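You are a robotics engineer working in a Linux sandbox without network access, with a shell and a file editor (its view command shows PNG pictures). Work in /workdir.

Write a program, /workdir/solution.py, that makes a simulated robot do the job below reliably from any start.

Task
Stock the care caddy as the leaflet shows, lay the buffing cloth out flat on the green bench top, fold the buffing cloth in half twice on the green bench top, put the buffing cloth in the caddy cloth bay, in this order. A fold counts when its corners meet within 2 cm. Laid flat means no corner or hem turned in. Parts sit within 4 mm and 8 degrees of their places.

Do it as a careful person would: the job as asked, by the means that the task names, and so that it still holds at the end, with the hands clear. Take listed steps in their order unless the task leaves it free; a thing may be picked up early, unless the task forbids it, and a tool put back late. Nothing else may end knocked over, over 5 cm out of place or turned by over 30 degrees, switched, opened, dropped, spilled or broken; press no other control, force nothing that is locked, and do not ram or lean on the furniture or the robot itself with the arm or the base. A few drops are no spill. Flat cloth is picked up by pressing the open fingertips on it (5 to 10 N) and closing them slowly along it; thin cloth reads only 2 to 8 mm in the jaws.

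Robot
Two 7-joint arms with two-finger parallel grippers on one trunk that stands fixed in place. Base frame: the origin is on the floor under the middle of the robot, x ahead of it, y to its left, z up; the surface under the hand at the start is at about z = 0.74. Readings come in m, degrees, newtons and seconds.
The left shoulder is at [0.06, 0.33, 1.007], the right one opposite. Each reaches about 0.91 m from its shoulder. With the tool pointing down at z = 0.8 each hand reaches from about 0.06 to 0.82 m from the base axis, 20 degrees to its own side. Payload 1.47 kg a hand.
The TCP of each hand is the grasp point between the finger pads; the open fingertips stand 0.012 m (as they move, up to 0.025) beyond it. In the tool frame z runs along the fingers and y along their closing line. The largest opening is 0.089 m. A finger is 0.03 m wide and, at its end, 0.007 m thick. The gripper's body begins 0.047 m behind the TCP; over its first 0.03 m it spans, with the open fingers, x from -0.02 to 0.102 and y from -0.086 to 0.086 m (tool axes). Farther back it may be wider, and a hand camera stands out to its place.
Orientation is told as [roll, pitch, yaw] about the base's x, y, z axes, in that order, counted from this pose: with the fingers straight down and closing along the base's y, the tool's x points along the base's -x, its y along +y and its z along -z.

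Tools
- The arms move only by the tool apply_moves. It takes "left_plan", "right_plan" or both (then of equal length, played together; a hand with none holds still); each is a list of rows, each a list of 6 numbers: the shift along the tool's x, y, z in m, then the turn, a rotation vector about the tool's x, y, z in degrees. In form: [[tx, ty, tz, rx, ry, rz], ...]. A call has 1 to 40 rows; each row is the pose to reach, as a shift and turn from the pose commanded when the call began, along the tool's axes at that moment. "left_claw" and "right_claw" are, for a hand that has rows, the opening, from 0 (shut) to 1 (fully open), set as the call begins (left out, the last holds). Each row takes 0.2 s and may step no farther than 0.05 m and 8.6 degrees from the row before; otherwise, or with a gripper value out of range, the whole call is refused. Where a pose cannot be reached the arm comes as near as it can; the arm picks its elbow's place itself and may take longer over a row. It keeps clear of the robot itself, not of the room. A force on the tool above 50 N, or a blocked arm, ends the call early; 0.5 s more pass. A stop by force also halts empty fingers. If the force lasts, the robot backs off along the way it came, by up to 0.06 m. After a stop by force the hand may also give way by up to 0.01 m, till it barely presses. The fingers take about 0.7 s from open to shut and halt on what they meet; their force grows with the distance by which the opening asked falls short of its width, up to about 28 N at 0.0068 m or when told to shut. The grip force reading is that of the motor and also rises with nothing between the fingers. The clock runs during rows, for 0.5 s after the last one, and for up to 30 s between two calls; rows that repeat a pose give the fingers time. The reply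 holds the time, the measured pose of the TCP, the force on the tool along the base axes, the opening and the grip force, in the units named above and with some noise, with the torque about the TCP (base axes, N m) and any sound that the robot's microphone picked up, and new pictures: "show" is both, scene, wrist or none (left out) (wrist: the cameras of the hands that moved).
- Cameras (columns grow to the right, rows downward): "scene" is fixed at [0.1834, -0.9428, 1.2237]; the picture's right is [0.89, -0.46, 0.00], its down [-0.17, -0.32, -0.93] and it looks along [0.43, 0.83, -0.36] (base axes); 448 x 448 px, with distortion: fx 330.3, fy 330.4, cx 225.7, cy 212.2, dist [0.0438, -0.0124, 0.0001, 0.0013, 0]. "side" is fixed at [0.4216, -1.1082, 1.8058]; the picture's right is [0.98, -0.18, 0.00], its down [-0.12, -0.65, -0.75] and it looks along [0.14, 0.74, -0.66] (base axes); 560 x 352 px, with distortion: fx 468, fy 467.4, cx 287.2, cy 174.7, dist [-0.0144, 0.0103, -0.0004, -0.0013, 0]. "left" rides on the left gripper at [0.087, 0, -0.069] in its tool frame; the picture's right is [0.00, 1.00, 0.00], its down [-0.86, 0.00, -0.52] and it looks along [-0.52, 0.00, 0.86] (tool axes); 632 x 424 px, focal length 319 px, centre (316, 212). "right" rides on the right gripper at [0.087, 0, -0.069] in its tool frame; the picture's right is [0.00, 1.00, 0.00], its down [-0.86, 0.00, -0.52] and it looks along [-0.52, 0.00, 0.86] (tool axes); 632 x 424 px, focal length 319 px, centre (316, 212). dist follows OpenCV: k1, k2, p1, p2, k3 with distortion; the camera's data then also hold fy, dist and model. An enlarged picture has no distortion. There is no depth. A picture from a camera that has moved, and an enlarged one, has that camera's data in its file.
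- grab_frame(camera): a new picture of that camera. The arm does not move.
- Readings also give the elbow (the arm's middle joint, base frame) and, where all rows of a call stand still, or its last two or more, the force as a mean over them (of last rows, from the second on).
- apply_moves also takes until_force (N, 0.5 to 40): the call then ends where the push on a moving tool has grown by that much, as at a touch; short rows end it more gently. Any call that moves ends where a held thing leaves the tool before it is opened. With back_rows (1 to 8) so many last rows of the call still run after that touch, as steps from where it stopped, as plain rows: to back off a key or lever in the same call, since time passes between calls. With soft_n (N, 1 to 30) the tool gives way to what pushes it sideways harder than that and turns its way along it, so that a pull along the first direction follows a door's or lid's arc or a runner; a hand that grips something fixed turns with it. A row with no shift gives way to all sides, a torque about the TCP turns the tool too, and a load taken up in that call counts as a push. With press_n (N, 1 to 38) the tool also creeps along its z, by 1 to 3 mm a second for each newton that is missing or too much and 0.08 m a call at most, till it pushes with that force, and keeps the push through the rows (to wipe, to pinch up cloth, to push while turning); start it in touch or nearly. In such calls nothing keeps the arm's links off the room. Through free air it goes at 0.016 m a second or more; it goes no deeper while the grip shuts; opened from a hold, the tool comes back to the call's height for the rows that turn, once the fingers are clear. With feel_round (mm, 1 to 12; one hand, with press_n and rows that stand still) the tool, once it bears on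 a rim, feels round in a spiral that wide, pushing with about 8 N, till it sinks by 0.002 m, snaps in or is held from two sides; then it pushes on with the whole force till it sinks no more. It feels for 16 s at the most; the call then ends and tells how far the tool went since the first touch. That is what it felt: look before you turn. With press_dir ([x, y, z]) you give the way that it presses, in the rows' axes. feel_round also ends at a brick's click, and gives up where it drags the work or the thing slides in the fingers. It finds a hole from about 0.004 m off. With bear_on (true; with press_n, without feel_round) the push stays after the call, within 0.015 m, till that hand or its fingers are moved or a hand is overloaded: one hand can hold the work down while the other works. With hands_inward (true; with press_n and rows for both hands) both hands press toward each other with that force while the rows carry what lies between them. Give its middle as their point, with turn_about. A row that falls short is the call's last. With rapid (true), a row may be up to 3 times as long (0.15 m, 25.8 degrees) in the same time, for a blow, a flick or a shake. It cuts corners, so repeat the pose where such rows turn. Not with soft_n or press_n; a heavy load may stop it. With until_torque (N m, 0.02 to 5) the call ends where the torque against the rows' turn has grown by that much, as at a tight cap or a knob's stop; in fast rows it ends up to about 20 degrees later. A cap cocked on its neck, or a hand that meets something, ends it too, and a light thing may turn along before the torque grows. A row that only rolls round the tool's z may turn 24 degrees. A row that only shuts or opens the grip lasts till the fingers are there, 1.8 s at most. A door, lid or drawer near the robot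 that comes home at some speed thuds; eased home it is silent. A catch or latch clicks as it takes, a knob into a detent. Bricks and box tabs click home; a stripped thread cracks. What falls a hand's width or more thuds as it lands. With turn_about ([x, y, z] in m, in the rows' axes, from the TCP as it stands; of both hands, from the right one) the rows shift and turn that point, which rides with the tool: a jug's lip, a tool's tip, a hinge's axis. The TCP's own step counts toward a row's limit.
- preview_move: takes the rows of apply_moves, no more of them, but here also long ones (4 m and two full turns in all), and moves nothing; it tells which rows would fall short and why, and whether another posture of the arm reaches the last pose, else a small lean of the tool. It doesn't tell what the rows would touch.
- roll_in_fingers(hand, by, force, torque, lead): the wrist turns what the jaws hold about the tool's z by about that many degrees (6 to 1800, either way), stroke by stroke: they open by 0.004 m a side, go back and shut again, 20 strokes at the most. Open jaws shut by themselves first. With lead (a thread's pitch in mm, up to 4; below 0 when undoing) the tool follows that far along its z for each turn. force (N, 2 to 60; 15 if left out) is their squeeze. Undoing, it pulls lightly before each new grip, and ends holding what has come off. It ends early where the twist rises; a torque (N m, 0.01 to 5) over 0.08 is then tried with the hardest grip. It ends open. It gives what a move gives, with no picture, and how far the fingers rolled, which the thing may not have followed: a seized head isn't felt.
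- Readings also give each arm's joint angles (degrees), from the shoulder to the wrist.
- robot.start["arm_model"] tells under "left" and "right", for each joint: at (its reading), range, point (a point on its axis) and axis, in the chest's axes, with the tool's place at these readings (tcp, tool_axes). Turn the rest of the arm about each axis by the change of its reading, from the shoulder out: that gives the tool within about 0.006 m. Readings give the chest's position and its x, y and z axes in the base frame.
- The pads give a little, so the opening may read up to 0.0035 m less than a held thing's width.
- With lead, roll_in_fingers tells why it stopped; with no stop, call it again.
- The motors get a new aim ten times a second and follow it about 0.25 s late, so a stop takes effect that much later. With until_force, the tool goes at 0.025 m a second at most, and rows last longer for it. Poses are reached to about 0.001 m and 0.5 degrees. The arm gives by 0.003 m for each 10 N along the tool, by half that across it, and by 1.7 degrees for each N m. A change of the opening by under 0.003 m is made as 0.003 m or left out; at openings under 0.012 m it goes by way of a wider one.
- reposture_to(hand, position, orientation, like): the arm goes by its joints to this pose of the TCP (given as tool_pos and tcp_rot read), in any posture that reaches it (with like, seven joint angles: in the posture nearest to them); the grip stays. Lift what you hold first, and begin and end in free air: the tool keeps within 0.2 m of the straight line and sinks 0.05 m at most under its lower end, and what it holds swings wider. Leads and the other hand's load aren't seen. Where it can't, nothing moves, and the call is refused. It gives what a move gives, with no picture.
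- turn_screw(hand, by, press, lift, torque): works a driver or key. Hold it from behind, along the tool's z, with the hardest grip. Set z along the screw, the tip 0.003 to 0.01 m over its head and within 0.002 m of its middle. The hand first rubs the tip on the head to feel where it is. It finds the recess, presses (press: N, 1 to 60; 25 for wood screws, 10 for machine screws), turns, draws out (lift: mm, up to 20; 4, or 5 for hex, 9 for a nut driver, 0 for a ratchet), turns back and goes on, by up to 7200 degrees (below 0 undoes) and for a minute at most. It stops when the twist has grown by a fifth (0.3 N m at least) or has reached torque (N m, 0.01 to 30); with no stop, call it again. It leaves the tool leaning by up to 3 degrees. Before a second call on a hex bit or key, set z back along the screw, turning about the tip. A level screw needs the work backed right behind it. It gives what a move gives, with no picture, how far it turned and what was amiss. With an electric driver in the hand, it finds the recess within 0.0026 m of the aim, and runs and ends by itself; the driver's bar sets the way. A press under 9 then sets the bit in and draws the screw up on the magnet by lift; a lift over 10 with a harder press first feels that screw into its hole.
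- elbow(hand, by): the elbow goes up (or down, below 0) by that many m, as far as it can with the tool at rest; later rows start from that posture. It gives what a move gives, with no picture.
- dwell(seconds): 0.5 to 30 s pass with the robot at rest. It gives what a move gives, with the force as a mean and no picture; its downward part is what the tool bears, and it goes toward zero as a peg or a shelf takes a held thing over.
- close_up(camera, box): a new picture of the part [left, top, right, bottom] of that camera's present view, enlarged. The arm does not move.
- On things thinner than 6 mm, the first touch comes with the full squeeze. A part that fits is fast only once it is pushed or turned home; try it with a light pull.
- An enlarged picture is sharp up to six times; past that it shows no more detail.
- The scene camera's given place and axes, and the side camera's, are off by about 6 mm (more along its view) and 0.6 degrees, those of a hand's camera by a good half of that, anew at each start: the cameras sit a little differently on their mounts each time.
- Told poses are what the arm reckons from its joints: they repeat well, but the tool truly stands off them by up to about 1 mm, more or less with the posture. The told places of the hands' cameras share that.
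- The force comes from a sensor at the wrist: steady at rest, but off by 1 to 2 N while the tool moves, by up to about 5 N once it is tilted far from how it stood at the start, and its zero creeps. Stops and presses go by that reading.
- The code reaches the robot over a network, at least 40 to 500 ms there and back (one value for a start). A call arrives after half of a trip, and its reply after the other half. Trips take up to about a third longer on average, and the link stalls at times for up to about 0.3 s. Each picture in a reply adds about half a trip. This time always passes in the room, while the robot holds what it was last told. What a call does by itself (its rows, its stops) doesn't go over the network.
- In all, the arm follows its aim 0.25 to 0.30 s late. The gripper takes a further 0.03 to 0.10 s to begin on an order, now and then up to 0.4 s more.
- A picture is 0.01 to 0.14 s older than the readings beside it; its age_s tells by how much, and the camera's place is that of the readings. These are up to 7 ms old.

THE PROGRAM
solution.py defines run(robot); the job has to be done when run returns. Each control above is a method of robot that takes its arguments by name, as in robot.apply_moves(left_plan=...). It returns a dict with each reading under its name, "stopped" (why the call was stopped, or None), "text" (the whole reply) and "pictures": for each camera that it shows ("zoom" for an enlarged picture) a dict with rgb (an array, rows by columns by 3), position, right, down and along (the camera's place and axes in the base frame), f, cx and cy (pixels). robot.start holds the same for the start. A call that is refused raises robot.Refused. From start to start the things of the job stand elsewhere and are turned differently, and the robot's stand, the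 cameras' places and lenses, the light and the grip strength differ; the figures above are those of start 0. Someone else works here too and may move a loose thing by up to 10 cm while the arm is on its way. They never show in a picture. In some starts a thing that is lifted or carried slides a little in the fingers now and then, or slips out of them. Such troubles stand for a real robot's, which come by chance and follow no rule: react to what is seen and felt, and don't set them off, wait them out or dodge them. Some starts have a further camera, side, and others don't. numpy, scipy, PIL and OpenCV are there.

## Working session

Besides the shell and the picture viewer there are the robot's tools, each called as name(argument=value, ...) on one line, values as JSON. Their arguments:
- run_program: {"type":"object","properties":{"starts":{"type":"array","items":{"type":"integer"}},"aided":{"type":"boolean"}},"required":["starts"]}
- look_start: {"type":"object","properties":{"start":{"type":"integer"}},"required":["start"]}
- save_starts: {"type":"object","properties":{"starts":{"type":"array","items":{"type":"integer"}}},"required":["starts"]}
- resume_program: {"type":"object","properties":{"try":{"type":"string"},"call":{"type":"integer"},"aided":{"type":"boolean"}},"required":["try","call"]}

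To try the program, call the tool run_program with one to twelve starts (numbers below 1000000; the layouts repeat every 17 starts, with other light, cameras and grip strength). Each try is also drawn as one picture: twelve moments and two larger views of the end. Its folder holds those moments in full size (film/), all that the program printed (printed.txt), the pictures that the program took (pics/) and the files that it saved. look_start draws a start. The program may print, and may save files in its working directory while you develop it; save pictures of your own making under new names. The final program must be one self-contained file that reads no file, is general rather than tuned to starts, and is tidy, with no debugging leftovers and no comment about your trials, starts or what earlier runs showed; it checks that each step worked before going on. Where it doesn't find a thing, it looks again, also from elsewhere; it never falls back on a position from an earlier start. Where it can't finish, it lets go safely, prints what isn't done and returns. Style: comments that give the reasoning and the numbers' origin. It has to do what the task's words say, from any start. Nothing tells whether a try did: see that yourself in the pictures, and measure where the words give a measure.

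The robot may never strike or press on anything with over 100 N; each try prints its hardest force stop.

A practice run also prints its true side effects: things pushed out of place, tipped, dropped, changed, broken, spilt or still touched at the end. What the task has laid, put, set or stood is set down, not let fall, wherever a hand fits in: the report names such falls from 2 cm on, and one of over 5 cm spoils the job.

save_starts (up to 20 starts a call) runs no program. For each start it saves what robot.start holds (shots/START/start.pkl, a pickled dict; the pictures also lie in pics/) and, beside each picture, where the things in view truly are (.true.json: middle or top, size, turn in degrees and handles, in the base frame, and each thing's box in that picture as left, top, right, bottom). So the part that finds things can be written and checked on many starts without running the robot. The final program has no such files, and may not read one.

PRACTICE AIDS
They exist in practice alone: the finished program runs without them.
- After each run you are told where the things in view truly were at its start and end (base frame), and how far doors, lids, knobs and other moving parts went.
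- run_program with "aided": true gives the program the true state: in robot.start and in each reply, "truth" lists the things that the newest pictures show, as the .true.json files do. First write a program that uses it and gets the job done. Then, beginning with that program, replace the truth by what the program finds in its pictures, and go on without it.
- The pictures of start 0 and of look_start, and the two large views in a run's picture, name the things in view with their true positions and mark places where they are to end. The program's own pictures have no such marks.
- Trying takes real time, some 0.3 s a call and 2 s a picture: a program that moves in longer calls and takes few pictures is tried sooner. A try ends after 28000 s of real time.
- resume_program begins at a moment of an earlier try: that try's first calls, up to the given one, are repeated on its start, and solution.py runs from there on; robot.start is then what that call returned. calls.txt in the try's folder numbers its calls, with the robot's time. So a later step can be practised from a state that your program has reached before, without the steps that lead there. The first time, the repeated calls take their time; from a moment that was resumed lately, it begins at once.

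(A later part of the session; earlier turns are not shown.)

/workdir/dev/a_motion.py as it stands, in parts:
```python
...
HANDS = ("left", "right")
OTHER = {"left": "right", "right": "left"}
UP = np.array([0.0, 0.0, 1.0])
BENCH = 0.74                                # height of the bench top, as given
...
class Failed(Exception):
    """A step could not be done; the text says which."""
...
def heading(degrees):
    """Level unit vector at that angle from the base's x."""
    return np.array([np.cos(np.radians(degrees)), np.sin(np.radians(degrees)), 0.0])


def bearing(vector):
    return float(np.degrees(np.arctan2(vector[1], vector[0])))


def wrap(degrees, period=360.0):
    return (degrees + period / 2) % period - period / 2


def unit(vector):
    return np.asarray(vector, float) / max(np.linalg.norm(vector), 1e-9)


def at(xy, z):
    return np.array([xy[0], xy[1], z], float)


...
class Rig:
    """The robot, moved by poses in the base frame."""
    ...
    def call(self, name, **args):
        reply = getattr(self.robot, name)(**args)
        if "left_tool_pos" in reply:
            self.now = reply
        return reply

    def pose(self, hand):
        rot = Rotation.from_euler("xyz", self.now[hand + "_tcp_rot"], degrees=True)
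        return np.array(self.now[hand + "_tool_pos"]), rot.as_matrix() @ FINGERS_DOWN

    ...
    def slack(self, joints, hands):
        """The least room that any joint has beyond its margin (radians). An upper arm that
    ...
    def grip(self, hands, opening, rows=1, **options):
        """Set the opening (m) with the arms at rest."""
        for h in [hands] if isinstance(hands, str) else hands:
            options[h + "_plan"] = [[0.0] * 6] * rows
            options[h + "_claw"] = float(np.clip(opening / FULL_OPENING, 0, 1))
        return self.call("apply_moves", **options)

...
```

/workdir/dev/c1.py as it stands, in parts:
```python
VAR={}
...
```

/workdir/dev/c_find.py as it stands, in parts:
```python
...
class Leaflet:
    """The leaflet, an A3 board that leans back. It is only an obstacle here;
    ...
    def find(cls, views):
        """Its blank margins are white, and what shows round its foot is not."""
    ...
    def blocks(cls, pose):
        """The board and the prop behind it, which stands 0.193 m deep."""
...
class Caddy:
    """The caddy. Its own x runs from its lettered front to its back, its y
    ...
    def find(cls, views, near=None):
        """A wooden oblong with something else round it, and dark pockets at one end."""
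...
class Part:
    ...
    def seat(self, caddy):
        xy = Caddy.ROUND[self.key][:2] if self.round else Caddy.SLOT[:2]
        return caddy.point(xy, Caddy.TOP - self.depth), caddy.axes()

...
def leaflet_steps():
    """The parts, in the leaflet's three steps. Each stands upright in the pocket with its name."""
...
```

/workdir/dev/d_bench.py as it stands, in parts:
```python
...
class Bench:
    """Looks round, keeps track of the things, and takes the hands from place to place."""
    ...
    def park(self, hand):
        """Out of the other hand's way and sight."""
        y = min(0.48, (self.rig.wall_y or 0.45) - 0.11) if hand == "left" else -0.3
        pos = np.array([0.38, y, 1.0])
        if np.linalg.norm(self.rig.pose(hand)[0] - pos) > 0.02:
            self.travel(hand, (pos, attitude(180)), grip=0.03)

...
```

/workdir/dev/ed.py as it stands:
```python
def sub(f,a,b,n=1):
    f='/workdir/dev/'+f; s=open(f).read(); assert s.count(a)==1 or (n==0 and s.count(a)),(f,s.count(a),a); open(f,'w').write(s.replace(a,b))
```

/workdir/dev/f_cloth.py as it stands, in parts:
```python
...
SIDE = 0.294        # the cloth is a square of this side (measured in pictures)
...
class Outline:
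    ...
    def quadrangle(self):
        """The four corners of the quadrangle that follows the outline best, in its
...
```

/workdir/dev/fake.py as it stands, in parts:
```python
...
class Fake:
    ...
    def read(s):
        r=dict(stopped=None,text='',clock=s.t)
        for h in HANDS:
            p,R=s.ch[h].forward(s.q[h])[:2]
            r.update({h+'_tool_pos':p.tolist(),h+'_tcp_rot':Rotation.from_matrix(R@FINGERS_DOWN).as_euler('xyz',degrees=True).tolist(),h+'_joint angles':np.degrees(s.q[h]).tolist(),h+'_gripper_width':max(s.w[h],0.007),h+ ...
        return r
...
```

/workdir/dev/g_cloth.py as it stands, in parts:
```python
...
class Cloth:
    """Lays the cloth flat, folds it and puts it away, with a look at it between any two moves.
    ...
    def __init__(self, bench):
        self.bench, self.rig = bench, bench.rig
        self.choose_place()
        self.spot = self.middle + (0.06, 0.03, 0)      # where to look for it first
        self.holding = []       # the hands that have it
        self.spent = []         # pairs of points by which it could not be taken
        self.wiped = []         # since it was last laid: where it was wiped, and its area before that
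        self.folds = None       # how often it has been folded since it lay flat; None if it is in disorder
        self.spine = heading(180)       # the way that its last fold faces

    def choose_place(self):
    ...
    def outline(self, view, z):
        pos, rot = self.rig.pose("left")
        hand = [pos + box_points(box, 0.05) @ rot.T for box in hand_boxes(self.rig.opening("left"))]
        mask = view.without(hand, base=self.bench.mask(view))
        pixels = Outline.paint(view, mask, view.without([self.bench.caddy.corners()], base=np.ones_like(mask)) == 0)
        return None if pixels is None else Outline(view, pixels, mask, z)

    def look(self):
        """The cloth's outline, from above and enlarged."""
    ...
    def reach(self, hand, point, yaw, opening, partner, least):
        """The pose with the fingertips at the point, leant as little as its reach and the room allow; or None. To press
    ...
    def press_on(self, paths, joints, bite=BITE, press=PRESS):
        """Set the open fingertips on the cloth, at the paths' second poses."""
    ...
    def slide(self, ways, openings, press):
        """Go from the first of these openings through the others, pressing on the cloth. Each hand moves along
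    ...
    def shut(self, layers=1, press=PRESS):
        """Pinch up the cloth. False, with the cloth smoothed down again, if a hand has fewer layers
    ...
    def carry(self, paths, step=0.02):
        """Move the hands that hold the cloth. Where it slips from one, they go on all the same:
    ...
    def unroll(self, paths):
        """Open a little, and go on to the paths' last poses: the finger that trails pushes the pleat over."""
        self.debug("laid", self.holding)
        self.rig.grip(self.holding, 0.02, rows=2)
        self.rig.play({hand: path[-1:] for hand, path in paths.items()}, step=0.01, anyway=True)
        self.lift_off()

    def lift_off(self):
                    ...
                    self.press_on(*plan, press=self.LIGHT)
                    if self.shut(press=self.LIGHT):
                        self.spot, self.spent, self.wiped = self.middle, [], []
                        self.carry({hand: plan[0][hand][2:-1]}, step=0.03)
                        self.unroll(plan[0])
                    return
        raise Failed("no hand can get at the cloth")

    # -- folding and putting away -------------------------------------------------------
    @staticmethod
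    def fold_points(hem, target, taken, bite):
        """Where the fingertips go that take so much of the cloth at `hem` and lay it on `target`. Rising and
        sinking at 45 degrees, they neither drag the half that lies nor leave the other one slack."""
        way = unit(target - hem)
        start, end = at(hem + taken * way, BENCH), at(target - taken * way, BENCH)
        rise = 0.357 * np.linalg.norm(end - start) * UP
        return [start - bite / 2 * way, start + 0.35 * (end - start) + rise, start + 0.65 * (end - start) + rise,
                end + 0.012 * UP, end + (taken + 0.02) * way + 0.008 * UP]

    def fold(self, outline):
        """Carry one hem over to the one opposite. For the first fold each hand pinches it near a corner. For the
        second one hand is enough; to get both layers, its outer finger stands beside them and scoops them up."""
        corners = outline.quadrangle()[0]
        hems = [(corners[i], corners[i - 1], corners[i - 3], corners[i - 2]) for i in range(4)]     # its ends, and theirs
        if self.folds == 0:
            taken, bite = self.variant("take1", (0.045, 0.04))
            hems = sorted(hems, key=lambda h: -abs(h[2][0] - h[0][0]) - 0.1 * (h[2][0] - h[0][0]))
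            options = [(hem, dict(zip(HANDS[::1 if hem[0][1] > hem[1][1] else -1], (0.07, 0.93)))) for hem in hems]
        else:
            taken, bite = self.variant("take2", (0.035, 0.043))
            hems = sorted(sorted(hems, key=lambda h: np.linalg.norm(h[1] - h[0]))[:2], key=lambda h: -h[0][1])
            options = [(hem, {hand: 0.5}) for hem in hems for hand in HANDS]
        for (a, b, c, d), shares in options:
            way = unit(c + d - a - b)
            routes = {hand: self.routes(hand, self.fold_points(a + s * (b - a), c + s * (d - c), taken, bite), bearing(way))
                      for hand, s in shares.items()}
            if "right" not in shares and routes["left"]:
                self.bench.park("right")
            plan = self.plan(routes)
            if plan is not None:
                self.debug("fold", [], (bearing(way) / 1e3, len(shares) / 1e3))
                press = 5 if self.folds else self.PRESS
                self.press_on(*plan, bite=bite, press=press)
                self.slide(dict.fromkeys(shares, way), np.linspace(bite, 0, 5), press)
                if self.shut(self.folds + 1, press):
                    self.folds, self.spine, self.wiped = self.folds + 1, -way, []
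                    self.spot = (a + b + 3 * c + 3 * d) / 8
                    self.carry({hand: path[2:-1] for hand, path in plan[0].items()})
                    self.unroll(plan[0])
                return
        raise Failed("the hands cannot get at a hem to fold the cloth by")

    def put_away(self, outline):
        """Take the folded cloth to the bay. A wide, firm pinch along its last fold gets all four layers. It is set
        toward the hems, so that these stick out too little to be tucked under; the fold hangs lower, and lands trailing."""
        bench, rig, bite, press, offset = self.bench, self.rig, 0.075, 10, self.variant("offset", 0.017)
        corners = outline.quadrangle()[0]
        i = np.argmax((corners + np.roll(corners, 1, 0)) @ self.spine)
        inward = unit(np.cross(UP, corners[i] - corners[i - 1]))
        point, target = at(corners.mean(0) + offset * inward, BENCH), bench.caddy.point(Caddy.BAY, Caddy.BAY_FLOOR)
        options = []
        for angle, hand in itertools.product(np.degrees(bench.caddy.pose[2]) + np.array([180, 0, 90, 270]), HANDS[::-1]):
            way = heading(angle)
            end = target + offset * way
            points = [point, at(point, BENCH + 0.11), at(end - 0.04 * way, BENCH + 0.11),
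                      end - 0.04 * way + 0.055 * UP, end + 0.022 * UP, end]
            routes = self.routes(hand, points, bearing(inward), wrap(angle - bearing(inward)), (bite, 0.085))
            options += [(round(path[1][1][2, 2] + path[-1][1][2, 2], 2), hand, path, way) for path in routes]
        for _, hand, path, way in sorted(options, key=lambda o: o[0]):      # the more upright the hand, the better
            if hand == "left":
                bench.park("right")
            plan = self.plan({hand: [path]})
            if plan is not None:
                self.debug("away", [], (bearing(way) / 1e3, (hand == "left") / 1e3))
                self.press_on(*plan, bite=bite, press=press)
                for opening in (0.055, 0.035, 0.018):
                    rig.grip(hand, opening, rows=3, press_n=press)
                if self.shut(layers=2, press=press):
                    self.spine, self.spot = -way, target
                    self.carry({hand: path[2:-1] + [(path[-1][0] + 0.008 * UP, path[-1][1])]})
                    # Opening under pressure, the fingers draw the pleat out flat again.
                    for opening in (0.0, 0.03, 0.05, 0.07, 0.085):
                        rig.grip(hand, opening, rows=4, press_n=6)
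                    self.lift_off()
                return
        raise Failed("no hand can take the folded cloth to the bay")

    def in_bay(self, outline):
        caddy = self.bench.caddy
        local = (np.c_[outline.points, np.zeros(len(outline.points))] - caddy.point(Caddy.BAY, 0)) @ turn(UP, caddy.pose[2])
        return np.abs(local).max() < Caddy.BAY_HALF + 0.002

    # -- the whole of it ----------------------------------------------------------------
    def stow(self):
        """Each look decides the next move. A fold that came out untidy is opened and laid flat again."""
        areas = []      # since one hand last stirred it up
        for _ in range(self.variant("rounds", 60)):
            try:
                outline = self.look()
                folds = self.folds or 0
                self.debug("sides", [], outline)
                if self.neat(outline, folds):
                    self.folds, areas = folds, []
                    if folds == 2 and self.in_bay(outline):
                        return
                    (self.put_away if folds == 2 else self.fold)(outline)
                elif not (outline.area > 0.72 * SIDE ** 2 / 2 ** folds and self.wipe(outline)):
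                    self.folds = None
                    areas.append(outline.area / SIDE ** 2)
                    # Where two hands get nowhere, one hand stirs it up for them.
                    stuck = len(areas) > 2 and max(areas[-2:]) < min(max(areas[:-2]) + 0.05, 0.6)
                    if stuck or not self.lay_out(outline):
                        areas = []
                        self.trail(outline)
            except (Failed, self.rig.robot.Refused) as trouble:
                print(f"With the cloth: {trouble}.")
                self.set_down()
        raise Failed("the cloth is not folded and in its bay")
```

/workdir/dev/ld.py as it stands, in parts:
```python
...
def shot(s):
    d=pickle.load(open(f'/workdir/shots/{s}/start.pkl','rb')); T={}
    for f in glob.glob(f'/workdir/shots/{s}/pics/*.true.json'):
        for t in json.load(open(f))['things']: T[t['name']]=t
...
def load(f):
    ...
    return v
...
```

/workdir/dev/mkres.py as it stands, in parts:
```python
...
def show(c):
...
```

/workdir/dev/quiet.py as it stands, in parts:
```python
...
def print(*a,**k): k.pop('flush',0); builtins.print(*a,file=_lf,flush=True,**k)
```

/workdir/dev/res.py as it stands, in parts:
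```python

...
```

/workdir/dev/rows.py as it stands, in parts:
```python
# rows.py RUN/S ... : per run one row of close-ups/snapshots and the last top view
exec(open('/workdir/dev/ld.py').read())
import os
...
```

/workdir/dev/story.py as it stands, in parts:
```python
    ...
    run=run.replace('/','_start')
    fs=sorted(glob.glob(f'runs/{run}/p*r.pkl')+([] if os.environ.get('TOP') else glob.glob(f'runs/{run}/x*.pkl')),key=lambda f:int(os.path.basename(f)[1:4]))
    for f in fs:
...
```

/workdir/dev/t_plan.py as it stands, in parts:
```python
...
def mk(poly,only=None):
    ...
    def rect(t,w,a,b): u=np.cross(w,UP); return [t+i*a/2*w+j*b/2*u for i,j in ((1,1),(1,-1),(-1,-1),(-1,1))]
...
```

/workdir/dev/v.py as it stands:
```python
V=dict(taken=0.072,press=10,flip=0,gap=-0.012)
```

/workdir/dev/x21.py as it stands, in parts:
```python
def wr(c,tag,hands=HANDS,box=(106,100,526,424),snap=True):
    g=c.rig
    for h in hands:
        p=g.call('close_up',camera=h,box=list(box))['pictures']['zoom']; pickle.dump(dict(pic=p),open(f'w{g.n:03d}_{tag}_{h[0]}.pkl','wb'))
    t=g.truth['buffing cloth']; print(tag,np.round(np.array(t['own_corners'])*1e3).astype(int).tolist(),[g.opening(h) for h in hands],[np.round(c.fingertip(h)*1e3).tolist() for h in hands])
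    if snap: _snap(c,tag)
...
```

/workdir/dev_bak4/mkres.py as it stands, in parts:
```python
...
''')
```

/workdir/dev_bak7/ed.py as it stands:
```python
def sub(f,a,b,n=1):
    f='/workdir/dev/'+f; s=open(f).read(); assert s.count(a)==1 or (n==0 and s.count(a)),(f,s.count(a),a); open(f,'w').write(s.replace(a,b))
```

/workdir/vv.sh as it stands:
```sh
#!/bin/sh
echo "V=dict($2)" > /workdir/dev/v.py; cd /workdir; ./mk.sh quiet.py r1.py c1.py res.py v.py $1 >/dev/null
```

View /workdir/v/a.png

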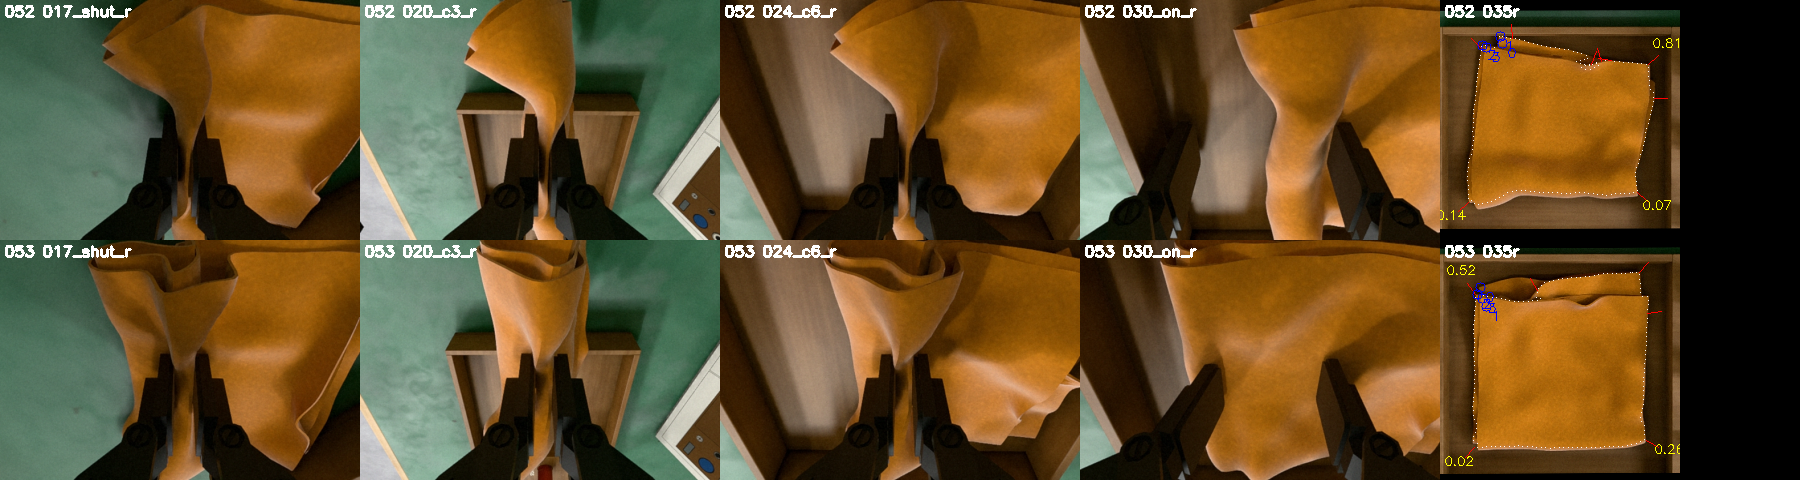

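```bash
cd /workdir && grep -n "BAY\|RIM\|HALF" dev/c_find.py | head -12; cat dev/t_plan.py | cut -c1-220; python3 - <<'EOF'
import re
s=open('/workdir/dev/g_cloth.py').read()
a=s.index('    # -- folding and putting away'); b=s.index('    def in_bay')
new='''    # -- folding and putting away -------------------------------------------------------
    def fold_first(self, outline):
        """Both hands pinch up a middle line at its ends. The halves fall together, and are trailed
        onto the bench to make a strip that points at the bay, or as nearly so as the arms reach."""
        corners, bay = outline.quadrangle()[0], self.bench.caddy.point(Caddy.BAY, BENCH)
        middles = (corners + np.roll(corners, 1, 0)) / 2
        # The arms only go together with the left hand 15 to 135 degrees from straight ahead of the right.
        lines = sorted((sorted(middles[i::2], key=lambda p: -p @ heading(75)) for i in (0, 1)), key=lambda e: e[1][1] - e[0][1])
        for nearer, way, (left, right) in itertools.product((0, 0.04, 0.08, 0.12), (heading(180), heading(0)), lines):
            line, half = bearing(left - right), np.linalg.norm(left - right) / 2 - 0.016
            target = at((bay[0] - nearer, self.middle[1]), BENCH)
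            routes = {}
            for hand, side in zip(HANDS, (1, -1)):
                point = at((left + right) / 2 + side * half * heading(line), BENCH)
                end = target + (0, side * (half - 0.002), 0) + (SIDE / 4 - self.BITE / 2) * way
                points = [point, point + 0.12 * UP, end + (SIDE / 2 + 0.01) * (UP - way),
                          end - 0.04 * way + 0.028 * UP, end + 0.01 * UP, end + 0.012 * way + 0.01 * UP]
                routes[hand] = self.routes(hand, points, line + 90, 90 - line)
            plan = self.plan(routes)
            if plan is not None:
                self.debug("fold", [], np.array([line, bearing(way), nearer * 1e3]) / 1e3)
                self.press_on(*plan)
                if self.shut():
                    self.folds, self.spot, self.wiped = 1, target, []
                    self.carry({hand: path[2:-1] for hand, path in plan[0].items()})
                    self.unroll(plan[0])
                return
        raise Failed("the hands cannot get at the cloth's middle line")

    def fold_again(self, outline):
        """One hand carries the strip's right end over to its left one. To get both layers, its outer finger stands beside
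        them and scoops them up. Rising and sinking at 45 degrees, it neither drags the half that lies nor leaves slack."""
        (taken, bite), press = self.variant("take2", (0.035, 0.043)), 5
        corners = outline.quadrangle()[0]
        middles = (corners + np.roll(corners, 1, 0)) / 2
        hem, target = sorted(max(middles[0::2], middles[1::2], key=lambda e: np.linalg.norm(e[0] - e[1])), key=lambda p: p[1])
        way = unit(target - hem)
        start, end = at(hem + taken * way, BENCH), at(target - taken * way, BENCH)
        rise = 0.357 * np.linalg.norm(end - start) * UP
        points = [start - bite / 2 * way, start + 0.35 * (end - start) + rise, start + 0.65 * (end - start) + rise,
                  end + 0.012 * UP, end + (taken + 0.02) * way + 0.008 * UP]
        hand, plan = self.one_hand(lambda hand: self.routes(hand, points, bearing(way)))
        self.debug("fold", [], (bearing(way) / 1e3, (hand == "left") / 1e3))
        self.press_on(*plan, bite=bite, press=press)
        self.slide({hand: way}, np.linspace(bite, 0, 5), press)
        if self.shut(2, press):
            self.folds, self.spot, self.wiped = 2, (hem + 3 * target) / 4, []
            self.carry({hand: plan[0][hand][2:-1]})
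            self.unroll(plan[0])

    def one_hand(self, routes):
        """The hand that stays more upright on its `routes(hand)`, and the plan for it."""
        options = [(round(path[1][1][2, 2] + path[-1][1][2, 2], 2), hand, path) for hand in HANDS[::-1] for path in routes(hand)]
        for _, hand, path in sorted(options, key=lambda o: o[0]):
            self.bench.park(OTHER[hand])
            plan = self.plan({hand: [path]})
            if plan is not None:
                return hand, plan
        raise Failed("neither hand has a clear way")

    def put_away(self, outline):
        """Draw the folded cloth over the rim into the bay, by a wide, firm pinch beside its last fold, which gets
        all four layers. Every bend shifts them on each other, so it is kept low and its hems trail all the way."""
        caddy, rig = self.bench.caddy, self.rig
        (inset, bite), press = self.variant("take3", (0.042, 0.06)), 10
        corners, way = outline.quadrangle()[0], heading(np.degrees(caddy.pose[2]) - 90)
        i = np.argmax((corners + np.roll(corners, 1, 0)) @ way)
        out = unit(np.cross(corners[i] - corners[i - 1], UP))
        point, bay = at((corners[i] + corners[i - 1]) / 2 - inset * out, BENCH), caddy.point(Caddy.BAY, Caddy.BAY_FLOOR)
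        rim, end = at(bay - Caddy.BAY_HALF * way, Caddy.RIM + self.variant("over", 0.018)), bay + (SIDE / 4 - inset - 0.005) * way
        points = [point, point + 0.02 * out + 0.025 * UP, rim - 0.06 * way, rim + 0.05 * way, end + 0.012 * UP, end]
        hand, plan = self.one_hand(lambda hand: self.routes(hand, points, bearing(out), wrap(bearing(way) - bearing(out)), (bite, bite + 0.01)))
        self.debug("away", [], ((hand == "left") / 1e3,))
        self.press_on(*plan, bite=bite, press=press)
        for opening in np.linspace(bite, 0, 5)[1:-1]:
            rig.grip(hand, opening, rows=3, press_n=press)
        if self.shut(layers=2, press=press):
            self.spot = bay
            self.carry({hand: plan[0][hand][2:-1]})
            self.debug("laid", [hand])
            # Opening under pressure, the fingers draw the pleat out flat again.
            for opening in (0.0, *np.linspace(0.025, bite + 0.01, 4)):
                rig.grip(hand, opening, rows=5, press_n=6)
            self.lift_off()

'''
s=s[:a]+new+s[b:]
s=s.replace("(self.put_away if folds == 2 else self.fold)(outline)","(self.fold_first, self.fold_again, self.put_away)[folds](outline)")
s=s.replace("        self.spine = heading(180)       # the way that its last fold faces\n","")
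open('/workdir/dev/g_cloth.py','w').write(s)
EOF
```

```text
96:    HALF, TOP = (0.100, 0.166), BENCH + 0.034
97:    BAY, BAY_HALF, BAY_FLOOR = (0.0, 0.066), 0.094, BENCH + 0.006
113:        return np.array([self.point((x * self.HALF[0], y * self.HALF[1]), z)
119:        return np.where((np.abs(local - self.BAY) < self.BAY_HALF).all(-1), self.BAY_FLOOR,
120:                        np.where((np.abs(local) < self.HALF).all(-1), self.TOP, BENCH))
124:        solid = Block(self.point((0, 0), BENCH), self.axes(), (*self.HALF, self.TOP - BENCH))
125:        local = ((points - self.point(self.BAY, 0)) @ self.axes())
126:        hollow = np.minimum(self.BAY_HALF - np.abs(local[..., :2]).max(-1), local[..., 2] - self.BAY_FLOOR)
146:        y = cls.BAY[1] - cls.BAY_HALF
152:        outline, outward = cls.rectangle(0, 0, *cls.HALF, 0.03)
186:        rims, sides = self.rims(filled), self.rectangle(0, 0, *self.HALF, 0.007)
import os
exec(open('/workdir/dev/fake.py').read())
Cloth.variant=lambda s,k,d:d
def dbg(s,tag,hands,*a):
    if tag in('chose','fold','away','wipe'): print(' ',*[(np.array(x)*1e3).round().astype(int).tolist() for x in (a if tag=='wipe' else a[-1:])],end='')
    if tag=='stretched': print(' span%.2f'%(s.rig.pose('left')[0][1]-s.rig.pose('right')[0][1]),end='')
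    if tag=='shut': print('  ',*[f"{h[0]}:yaw{bearing(-s.rig.pose(h)[1][:,0])%360:.0f} ln{np.degrees(np.arccos(-s.rig.pose(h)[1][2,2])):.0f} sw{np.degrees(Chain.swivel(s.rig.chain[h].forward(s.rig.joints()[h])[2])):.0f}"
Cloth.debug=dbg
def mk(poly,only=None):
    c=np.mean(poly,0); R=attitude(180); v=View(dict(rgb=np.full((600,600,3),100,np.uint8),f=600,cx=300,cy=300,position=at(c,1.24),right=[0,-1,0],down=[-1,0,0],along=[0,0,-1]))
    px=np.zeros((600,600),np.uint8); cv2.fillPoly(px,[v.project(np.array([at(p,BENCH) for p in poly])).round().astype(np.int32)],1)
    o=Outline(v,px,v.free,BENCH+0.002); T=o.tips()
    if only is not None: T=[t for t in T if min(np.linalg.norm(t.point-poly[i]) for i in only)<0.02]
    o.tips=lambda:T; return o
_prep=Rig.prepare
def prep(g,paths):
    x=_prep(g,paths)
    if len(paths)==2 and not x:
        J=g.joints(); print('prep',x,round(g.room(J,paths),4),[np.degrees(q).round() for q in J.values()])
        rows=g.rows({h:g.pose(h) for h in paths},paths,0.05,12.)
        for ps in zip(*rows.values()):
            J=dict(J,**{h:g.chain[h].solve(J[h],*p) for h,p in zip(rows,ps)})
            if any(q is None for q in J.values()): print('unreach',ps); break
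            print('   ',[(p[0]*1000).round() for p in ps],[round(np.degrees(Chain.swivel(g.chain[h].forward(J[h])[2]))) for h in J],round(g.slack(J,rows),2),round(g.room(J,rows),4),np.degrees(J['left']).round())
    return x
Rig.prepare=prep
for n in map(int,sys.argv[1:]):
    r,b,g=setup(n); c=Cloth(b); print('\nstart',n,round(c.front,3),round(c.right,3),b.leaflet,end='')
    def look():
        b.park('left'); P=c.viewpoint(c.spot); b.travel('right',P); print(' view',(P[0]+P[1]@CAMERA_AT-c.spot)[:2].round(2),end='')
    def step(name,f):
        t=time.time(); t1=r.t; k=r.rep; print('\n ',name,end='')
        try: look(); x=f()
        except Failed as e: print(' FAILED',e,end=''); c.holding=[]
        else: print(' ->',x,end='')
        print(f' cpu{time.time()-t:.1f} sim{r.t-t1:.0f} rep{r.rep-k}',end='')
    h=at(r.T['buffing cloth']['centre'],BENCH); m=c.middle; S=SIDE/2
    H=[h+(0.03,0.12,0),h+(-0.06,0.02,0),h+(-0.02,-0.1,0),h+(0.06,-0.02,0)]
    if 'F' not in os.environ: step('trail',lambda:c.trail(mk(H)))
    C=[m+(-S,S,0),m+(-S,-S,0),m+(S,-S,0),m+(S,S,0)]
    for nm,only in (('near',(0,1)),('far',(2,3)))*('F' not in os.environ): step(nm,lambda:c.lay_out(mk(C,only)))
    def rect(t,w,a,b): u=np.cross(w,UP); return [t+i*a/2*w+j*b/2*u for i,j in ((1,1),(1,-1),(-1,-1),(-1,1))]
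    def wp(fl):
        o=mk(C); o.flaps=lambda:fl; c.wiped=[]; return c.wipe(o)
    if 'F' not in os.environ:
        step('wipefar',lambda:wp([(m+(S-0.08,s*(S-0.04),0),0) for s in (1,-1)]))
        step('wipenear',lambda:wp([(m+(-S+0.06,s*(S-0.04),0),180) for s in (1,-1)]))
        for i in range(4): step('wipec%d'%i,lambda:wp([(m+0.72*(C[i]-m),bearing(C[i]-m))]))
    c.folds=0; step('fold1',lambda:c.fold(mk(C)))
    if c.folds==1: step('fold2',lambda:c.fold(mk(rect(c.spot,c.spine,S,SIDE))))
    if c.folds==2: step('bay',lambda:c.put_away(mk(rect(c.spot,c.spine,S,S))))
```

```bash
cd /workdir && sed -i 's/Caddy.RIM/Caddy.TOP/' dev/g_cloth.py && python3 - <<'EOF'
exec(open('/workdir/dev/ed.py').read())
sub('t_plan.py',"c.fold(mk(C)))","c.fold_first(mk(C)))")
sub('t_plan.py',"c.fold(mk(rect(c.spot,c.spine,S,SIDE))))","c.fold_again(mk(rect(c.spot,heading(0),S,SIDE))))")
sub('t_plan.py',"rect(c.spot,c.spine,S,S)","rect(c.spot,heading(0),S,S)")
EOF
(F=1 python3 dev/t_plan.py 0 1 2 5 7 > /tmp/p1.txt 2>&1 & F=1 python3 dev/t_plan.py 8 10 11 12 15 > /tmp/p2.txt 2>&1; wait); cat /tmp/p1.txt /tmp/p2.txt | cut -c1-200
```

```text
start 0 0.278 0.014 [ 0.762 -0.12   0.247]
  fold1 view [-0.02 -0.01]  [90, 180, 0]   r:yaw270 ln0 sw-0 l:yaw270 ln0 sw-42 -> None cpu0.6 sim28 rep2
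  fold2 view [-0.02 -0.01]  [90, 1]   l:yaw180 ln0 sw-31 -> None cpu0.8 sim32 rep0
  bay view [ 0.06 -0.05]  [0]   r:yaw180 ln0 sw0 -> None cpu0.8 sim39 rep3
start 1 0.378 0.014 [ 0.827 -0.004  0.382]
  fold1 view [-0.02 -0.01]  [90, 180, 0]   r:yaw270 ln0 sw0 l:yaw270 ln0 sw-33 -> None cpu0.8 sim28 rep2
  fold2 view [-0.03  0.  ]  [90, 1]   l:yaw180 ln0 sw-30 -> None cpu1.1 sim38 rep2
  bay view [-0.02 -0.01]  [1]   l:yaw180 ln0 sw-31 -> None cpu1.3 sim46 rep4
start 2 0.328 0.014 [ 0.795 -0.02  -0.157]
  fold1 view [-0.02 -0.01]  [90, 180, 0]   r:yaw270 ln0 sw-0 l:yaw270 ln0 sw-32 -> None cpu0.6 sim28 rep2
  fold2 view [-0.03  0.  ]  [90, 1]   l:yaw180 ln0 sw-31 -> None cpu0.9 sim37 rep2
  bay view [-0.02 -0.01]  [1]   l:yaw180 ln0 sw-30 -> None cpu1.0 sim45 rep4
start 5 0.278 0.064 [ 0.737  0.028 -0.015]
  fold1 view [ 0.06 -0.05]  [90, 180, 0]   r:yaw270 ln0 sw-0 l:yaw270 ln0 sw-49 -> None cpu0.8 sim26 rep1
  fold2 view [-0.02 -0.01]  [90, 1]   l:yaw180 ln0 sw-37 -> None cpu1.0 sim33 rep0
  bay view [-0.02 -0.09]  [1]   l:yaw180 ln0 sw-33 -> None cpu1.3 sim40 rep2
start 7 0.278 0.114 [ 0.745 -0.06  -0.007]
  fold1 view [-0.03 -0.08]  [90, 180, 0]   r:yaw270 ln0 sw-0 l:yaw270 ln0 sw-39 -> None cpu0.8 sim26 rep1
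  fold2 view [-0.02 -0.01]  [90, 1]   l:yaw180 ln0 sw-31 -> None cpu1.7 sim33 rep0
  bay view [-0.02 -0.09]  [1]   l:yaw180 ln0 sw-33 -> None cpu1.7 sim45 rep4
start 8 0.328 0.064 [ 0.713 -0.112 -0.037]
  fold1 view [-0.02 -0.01]  [90, 180, 0]   r:yaw270 ln0 sw-0 l:yaw270 ln0 sw-32 -> None cpu0.8 sim28 rep2
  fold2 view [-0.02 -0.01]  [90, 1]   l:yaw180 ln0 sw-33 -> None cpu1.3 sim35 rep1
  bay view [-0.02 -0.09]  [1]   l:yaw180 ln0 sw-29 -> None cpu1.6 sim42 rep3
start 10 0.428 0.014 [ 0.885 -0.14   0.232]
  fold1 view [-0.02 -0.01]  [90, 180, 0]   r:yaw270 ln0 sw-0 l:yaw270 ln0 sw-32 -> None cpu1.0 sim28 rep2
  fold2 view [-0.02 -0.01]  [90, 1]   l:yaw180 ln0 sw-29 -> None cpu1.3 sim39 rep3
  bay view [-0.02 -0.09]  [1]   l:yaw180 ln0 sw-30 -> None cpu1.8 sim43 rep3
start 11 0.378 0.114 [0.837 0.076 0.247]
  fold1 view [-0.02 -0.09]  [90, 180, 0]   r:yaw270 ln0 sw0 l:yaw270 ln0 sw-33 -> None cpu1.2 sim28 rep2
  fold2 view [-0.02 -0.09]  [90, 1]   l:yaw180 ln0 sw-37 -> None cpu1.6 sim35 rep1
  bay view [-0.11 -0.05]  [1]   l:yaw180 ln0 sw-33 -> None cpu2.1 sim42 rep2
start 12 0.278 0.214 [0.72  0.064 0.314]
  fold1 view [-0.02 -0.09]  [90, 180, 0]   r:yaw270 ln0 sw0 l:yaw270 ln0 sw-30 -> None cpu1.7 sim28 rep2
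  fold2 view [-0.02 -0.09]  [90, 1]   l:yaw180 ln0 sw-33 -> None cpu2.1 sim35 rep1
  bay view [-0.02 -0.17]  [1]   l:yaw180 ln0 sw-29 -> None cpu2.5 sim43 rep3
start 15 0.228 0.064 [0.654 0.028 0.105]
  fold1 view [ 0.06 -0.05]  [90, 180, 0]   r:yaw270 ln0 sw0 l:yaw270 ln0 sw-44 -> None cpu0.7 sim26 rep1
  fold2 view [-0.02 -0.01]  [90, 1]   l:yaw180 ln0 sw-31 -> None cpu1.0 sim33 rep0
  bay view [-0.02 -0.09]  [0]   r:yaw180 ln0 sw4 -> None cpu0.9 sim37 rep2
```

```bash
cd /workdir && cat > dev/x22.py <<'EOF'
SNAP=V.get('snap',('shut','laid')); WRIST=V.get('wrist',('laid','open')); VAR.update(V)
def rest(c,b,g):
    c.folds=V.get('folds'); c.spot=np.array(V.get('spot',c.spot))
    try: c.stow(); print('DONE')
    except Failed: show(c)
EOF
python3 dev/mkres.py 048/2@184=rest && ./vv.sh x22.py "rounds=3"
```

```text
[(310.2, 'rest')]
```

resume_program(try="048_start2", call=184, aided=true)

```text
start 2: the program ran to its end; ended at 415 s after 73 calls; force stops 0; side effects: none; picture: runs/054_start2/film.png
truly, at the start (base frame, m): guitar polish bottle middle [0.354, -0.129, 0.796], turned 0.0 degrees; lemon oil bottle middle [0.486, 0.029, 0.789], turned -49.0 degrees; fret paste tin middle [0.429, -0.204, 0.753], turned -172.0 degrees; string cleaner stick middle [0.405, -0.314, 0.78], turned -56.0 degrees; fret eraser middle [0.359, 0.0, 0.754], turned -66.0 degrees; dusting brush middle [0.546, 0.051, 0.79], turned -124.0 degrees; buffing cloth middle [0.515, 0.221, 0.758], its own corners [[0.478, 0.229, 0.741], [0.504, 0.122, 0.741], [0.451, 0.195, 0.745], [0.596, 0.329, 0.741]], 23% lying open; green bench top top [0.727, 0.035, 0.74], turned 90.0 degrees; caddy cloth bay top [0.582, -0.136, 0.746], turned 90.0 degrees; care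 caddy middle [0.582, -0.202, 0.757], turned -90.0 degrees
truly, at the end (base frame, m): guitar polish bottle middle [0.648, -0.329, 0.804], turned 0.0 degrees; lemon oil bottle middle [0.648, -0.261, 0.797], turned 10.0 degrees; fret paste tin middle [0.581, -0.33, 0.775], turned -13.0 degrees; string cleaner stick middle [0.586, -0.261, 0.788], turned 34.0 degrees; fret eraser middle [0.516, -0.329, 0.774], turned -90.0 degrees; dusting brush middle [0.523, -0.26, 0.798], turned -84.0 degrees; buffing cloth middle [0.593, 0.228, 0.746], its own corners [[0.634, 0.328, 0.743], [0.667, 0.145, 0.744], [0.656, 0.314, 0.741], [0.659, 0.315, 0.748]], 32% lying open; green bench top top [0.727, 0.035, 0.74], turned 90.0 degrees; caddy cloth bay top [0.582, -0.136, 0.746], turned 90.0 degrees
```

```bash
cd /workdir && S=330x250 python3 dev/rows.py 054
```

```text
054 #4 t=313 LOOK folds=None open=0.99 whole=True sides [298, 290, 292, 295] stray 7 mid [543, 162] truth [[683, 17, 743], [401, 8, 741], [395, 301, 741], [691, 308, 747]] 0.98 0.752
#4 t=313 fold [90, 180, 0]
#10 t=330 shut r[544, 33, 742] yaw270 ln1 sw-2 F[-0.4, -0.2, 6.7] w2.9 l[545, 291, 742] yaw270 ln1 sw-35 F[-0.4, 0.2, 5.8] w2.9
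#13 t=336 laid r[530, 31, 745] yaw270 ln0 sw-2 F[0.1, -0.4, 0.6] w2.9 l[530, 288, 747] yaw270 ln0 sw-34 F[-0.3, 0.3, 0.4] w2.9
#27 t=349 LOOK folds=1 open=0.51 whole=True sides [149, 292, 149, 297] stray 8 mid [593, 164] truth [[665, 19, 745], [664, 15, 742], [660, 310, 742], [662, 310, 749]] 0.51 0.752
#28 t=354 fold [92, 1]
#39 t=370 shut l[598, 50, 742] yaw181 ln0 sw-27 F[-0.6, 0.3, 4.7] w9.6
#41 t=375 laid l[589, 277, 749] yaw182 ln0 sw-23 F[-0.3, 0.1, 0.1] w9.6
#56 t=391 LOOK folds=2 open=0.32 whole=True sides [145, 142, 171, 227] stray 16 mid [594, 232] truth [[638, 333, 743], [659, 135, 744], [660, 319, 741], [662, 320, 749]] 0.33 0.774
#56 t=391 wipe [597, 260, 147]
#73 t=414 LOOK folds=2 open=0.32 whole=True sides [145, 144, 169, 221] stray 16 mid [591, 230] truth [[634, 328, 743], [667, 145, 744], [656, 314, 741], [659, 315, 748]] 0.32 0.771
```

View /workdir/v/a.png

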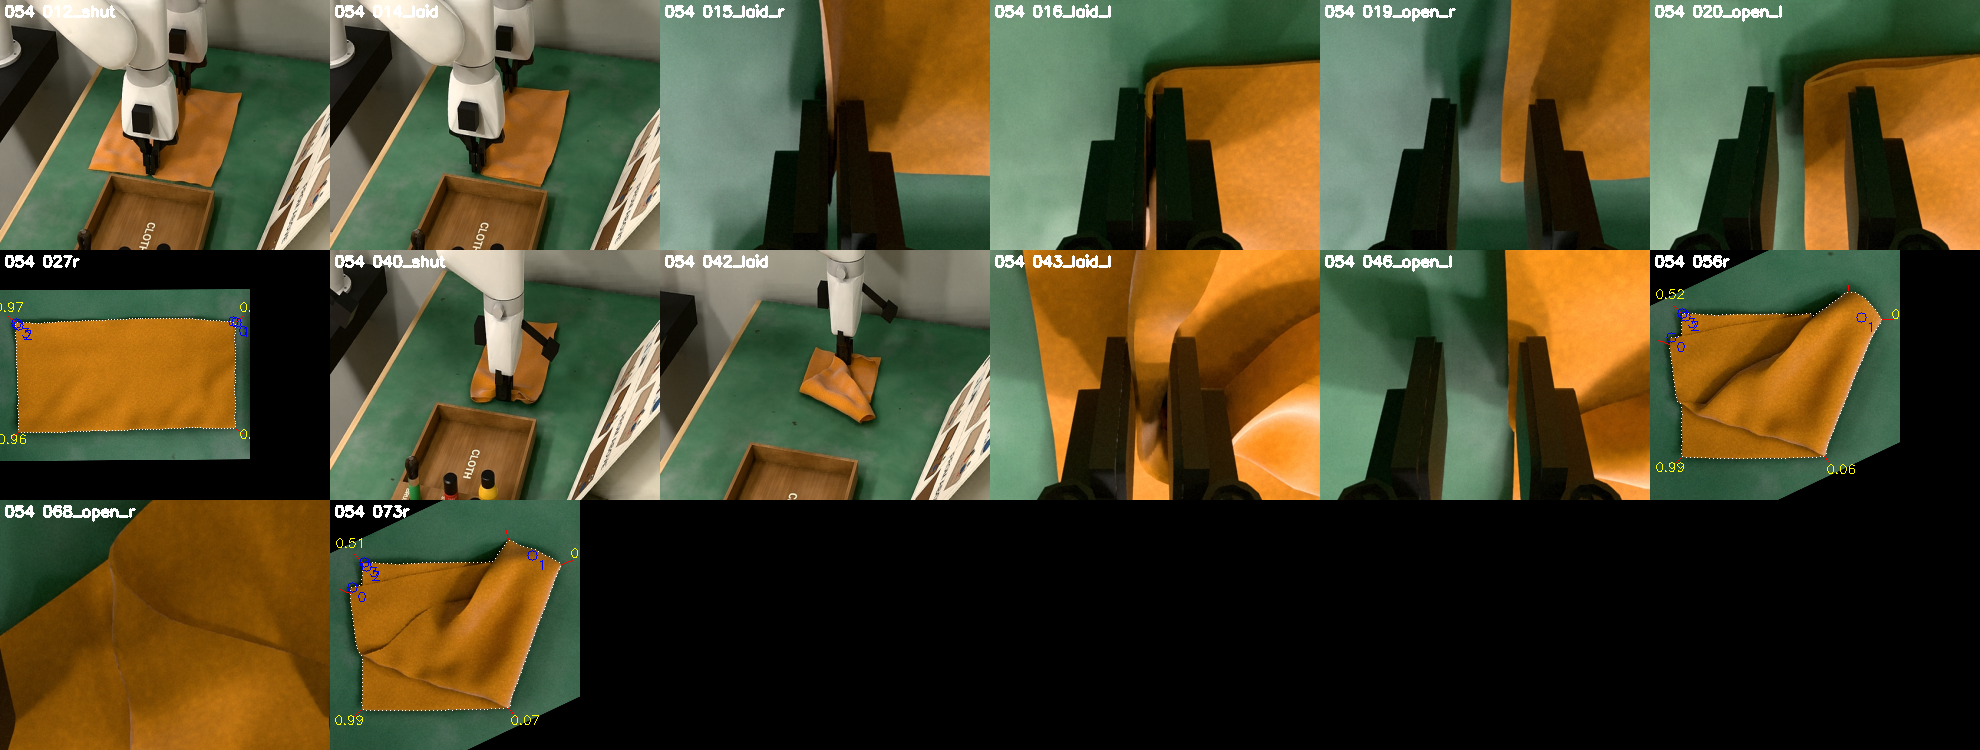

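```bash
cd /workdir && python3 - <<'EOF'
s=open('/workdir/dev/g_cloth.py').read()
a=s.index('    def fold_again'); b=s.index('    def one_hand')
new='''    def fold_again(self, outline):
        """The same with one hand, across the strip's middle. It is trailed toward the bay, so that the new fold faces that."""
        caddy, bite = self.bench.caddy, self.variant("bite2", 0.06)
        corners, way = outline.quadrangle()[0], heading(np.degrees(caddy.pose[2]) - 90)
        middles = (corners + np.roll(corners, 1, 0)) / 2
        along = unit(max(middles[0] - middles[2], middles[1] - middles[3], key=np.linalg.norm))
        along *= np.sign(along @ way)
        point = at(corners.mean(0) + self.variant("shift2", 0.0) * along, BENCH)
        target = caddy.point(Caddy.BAY, BENCH) - (Caddy.BAY_HALF + SIDE / 4 + 0.09) * way
        end = target + (SIDE / 4 - bite / 2) * way
        points = [point, point + 0.12 * UP, end + (SIDE / 2 + 0.005) * (UP - way),
                  end - 0.04 * way + 0.035 * UP, end + 0.014 * UP, end + self.variant("on2", 0.03) * way + 0.014 * UP]
        hand, plan = self.one_hand(lambda hand: self.routes(hand, points, bearing(along), wrap(bearing(way) - bearing(along)), (bite, 0.02)))
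        self.debug("fold", [], (bearing(way) / 1e3, (hand == "left") / 1e3))
        if self.gather(plan, bite):
            self.folds, self.spot, self.wiped = 2, target, []
            self.carry({hand: plan[0][hand][2:-1]})
            self.unroll(plan[0])

    def gather(self, plan, bite):
        """Pinch up all the layers that lie here. That takes a wide bite, the most force that the task gives, and time."""
        self.press_on(*plan, bite=bite, press=10)
        for opening in np.linspace(bite, 0, 5)[1:-1]:
            self.rig.grip(self.holding, opening, rows=3, press_n=10)
        return self.shut(layers=2, press=10)

'''
s=s[:a]+new+s[b:]
s=s.replace('''        self.press_on(*plan, bite=bite, press=press)
        for opening in np.linspace(bite, 0, 5)[1:-1]:
            rig.grip(hand, opening, rows=3, press_n=press)
        if self.shut(layers=2, press=press):
            self.spot = bay''','''        if self.gather(plan, bite):
            self.spot = bay''').replace('''(inset, bite), press = self.variant("take3", (0.042, 0.06)), 10''','''inset, bite = self.variant("take3", (0.042, 0.06))''')
open('/workdir/dev/g_cloth.py','w').write(s)
EOF
grep -n "close_up" runs/054_start2/calls.txt | sed -n '/^2[01]/p' | cut -c1-100 | tail -3
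cat > dev/mkres.py <<'EOF'
# mkres.py RUN/S@CALL=fn ... -> dev/res.py : benches as those runs knew them, picked by the clock
exec(open('/workdir/dev/ld.py').read())
import os
R=[]
for spec in sys.argv[1:]:
    spec,fn=spec.split('='); run,call=spec.split('@'); run=run.replace('/','_start'); n=int(run.split('start')[1]); call=int(call)
    t=float([l for l in open(f'runs/{run}/calls.txt') if l.split()[0]==str(call)][0].split()[1])
    ds=[pickle.load(open(f,'rb')) for f in sorted(glob.glob(f'runs/{run}/p*r.pkl'))]; d=([x for x in ds if x['read']['clock']<=t+1] or ds)[-1]
    g,vs,T=shot(n%17); lf=Leaflet.find(vs); c0=T['care caddy']['centre']; c=d['truth'].get('care caddy') or T['care caddy']
    sp=(d['truth'].get('buffing cloth') or T['buffing cloth'])['centre']
    R.append((t,fn,[c['centre'][0],c['centre'][1],float(np.radians(c['yaw']+90))],c0[0]-0.254,c0[1]+0.667,lf.tolist(),d['mount'].tolist(),'side' in g.robot.start['pictures'],list(sp)))
open('/workdir/dev/res.py','w').write(f'''
RES={R!r}
def run(robot):
    b=Bench.__new__(Bench); g=b.rig=Rig(robot); b.steps=leaflet_steps(); b.parts=sum(b.steps,[])
    t=g.call('dwell',seconds=0.5)['clock']; _,fn,cad,b.front,g.wall_y,lf,mt,g.hasside,sp=min(RES,key=lambda r:abs(r[0]+1-t))
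    b.caddy=Caddy(cad); b.leaflet=np.array(lf); g.obstacles=Leaflet.blocks(b.leaflet); g.mount['right']=np.array(mt)
    for p in b.parts: p.pose=p.seat(b.caddy); p.seated=True
    c=Cloth(b); c.spot=at(sp,BENCH); print(fn,time.strftime('%X'))
    try: globals()[fn](c,b,g)
    except Exception: print(traceback.format_exc()[-900:])
    print('rt',round(time.time()-g.t0),g.now['clock']-t,time.strftime('%X'))
def show(c):
    o=c.look(); c.debug('sides',[],o); return o
''')
print([r[:2] for r in R])
EOF
python3 dev/mkres.py 054/2@211=rest && ./vv.sh x22.py "rounds=2,folds=1,wrist=('shut','laid','open'),snap=('laid',)"
```

```text
203:203 339.3 s close_up
204:204 339.4 s close_up
211:211 349.7 s close_up
[(349.7, 'rest')]
```

resume_program(try="054_start2", call=211, aided=true)

```text
start 2: the program ran to its end; ended at 414 s after 48 calls; force stops 0; side effects: none; picture: runs/055_start2/film.png
truly, at the start (base frame, m): guitar polish bottle middle [0.354, -0.129, 0.796], turned 0.0 degrees; lemon oil bottle middle [0.486, 0.029, 0.789], turned -49.0 degrees; fret paste tin middle [0.429, -0.204, 0.753], turned -172.0 degrees; string cleaner stick middle [0.405, -0.314, 0.78], turned -56.0 degrees; fret eraser middle [0.359, 0.0, 0.754], turned -66.0 degrees; dusting brush middle [0.546, 0.051, 0.79], turned -124.0 degrees; buffing cloth middle [0.515, 0.221, 0.758], its own corners [[0.478, 0.229, 0.741], [0.504, 0.122, 0.741], [0.451, 0.195, 0.745], [0.596, 0.329, 0.741]], 23% lying open; green bench top top [0.727, 0.035, 0.74], turned 90.0 degrees; caddy cloth bay top [0.582, -0.136, 0.746], turned 90.0 degrees; care caddy middle [0.582, -0.202, 0.757], turned -90.0 degrees
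truly, at the end (base frame, m): guitar polish bottle middle [0.648, -0.329, 0.804], turned 0.0 degrees; lemon oil bottle middle [0.648, -0.261, 0.797], turned 10.0 degrees; fret paste tin middle [0.581, -0.33, 0.775], turned -13.0 degrees; string cleaner stick middle [0.586, -0.261, 0.788], turned 34.0 degrees; fret eraser middle [0.516, -0.329, 0.774], turned -90.0 degrees; dusting brush middle [0.523, -0.26, 0.798], turned -84.0 degrees; buffing cloth middle [0.583, 0.091, 0.749], its own corners [[0.646, 0.151, 0.742], [0.628, 0.149, 0.745], [0.642, 0.165, 0.75], [0.644, 0.165, 0.755]], 25% lying open; green bench top top [0.727, 0.035, 0.74], turned 90.0 degrees; caddy cloth bay top [0.582, -0.136, 0.746], turned 90.0 degrees
```

```bash
cd /workdir && S=330x250 python3 dev/rows.py 055
```

```text
055 #4 t=352 LOOK folds=1 open=0.51 whole=True sides [149, 293, 149, 297] stray 7 mid [593, 165] truth [[665, 19, 745], [664, 15, 742], [660, 310, 742], [662, 310, 749]] 0.51 0.752
#5 t=356 fold [-90, 1]
#15 t=373 shut l[596, 165, 742] yaw182 ln1 sw-30 F[-0.2, 1.6, 9.4] w9.2
#17 t=378 laid l[579, 77, 748] yaw180 ln0 sw-30 F[-0.2, 0.3, 1.3] w8.4
#33 t=395 LOOK folds=2 open=0.25 whole=True sides [152, 132, 150, 151] stray 4 mid [581, 106] truth [[649, 156, 741], [630, 160, 742], [646, 179, 745], [648, 180, 748]] 0.25 0.769
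#33 t=395 wipe [569, 78, -91]
#48 t=414 LOOK folds=2 open=0.24 whole=True sides [156, 133, 145, 150] stray 5 mid [580, 89] truth [[646, 151, 742], [628, 149, 745], [642, 165, 750], [644, 165, 755]] 0.25 0.765
```

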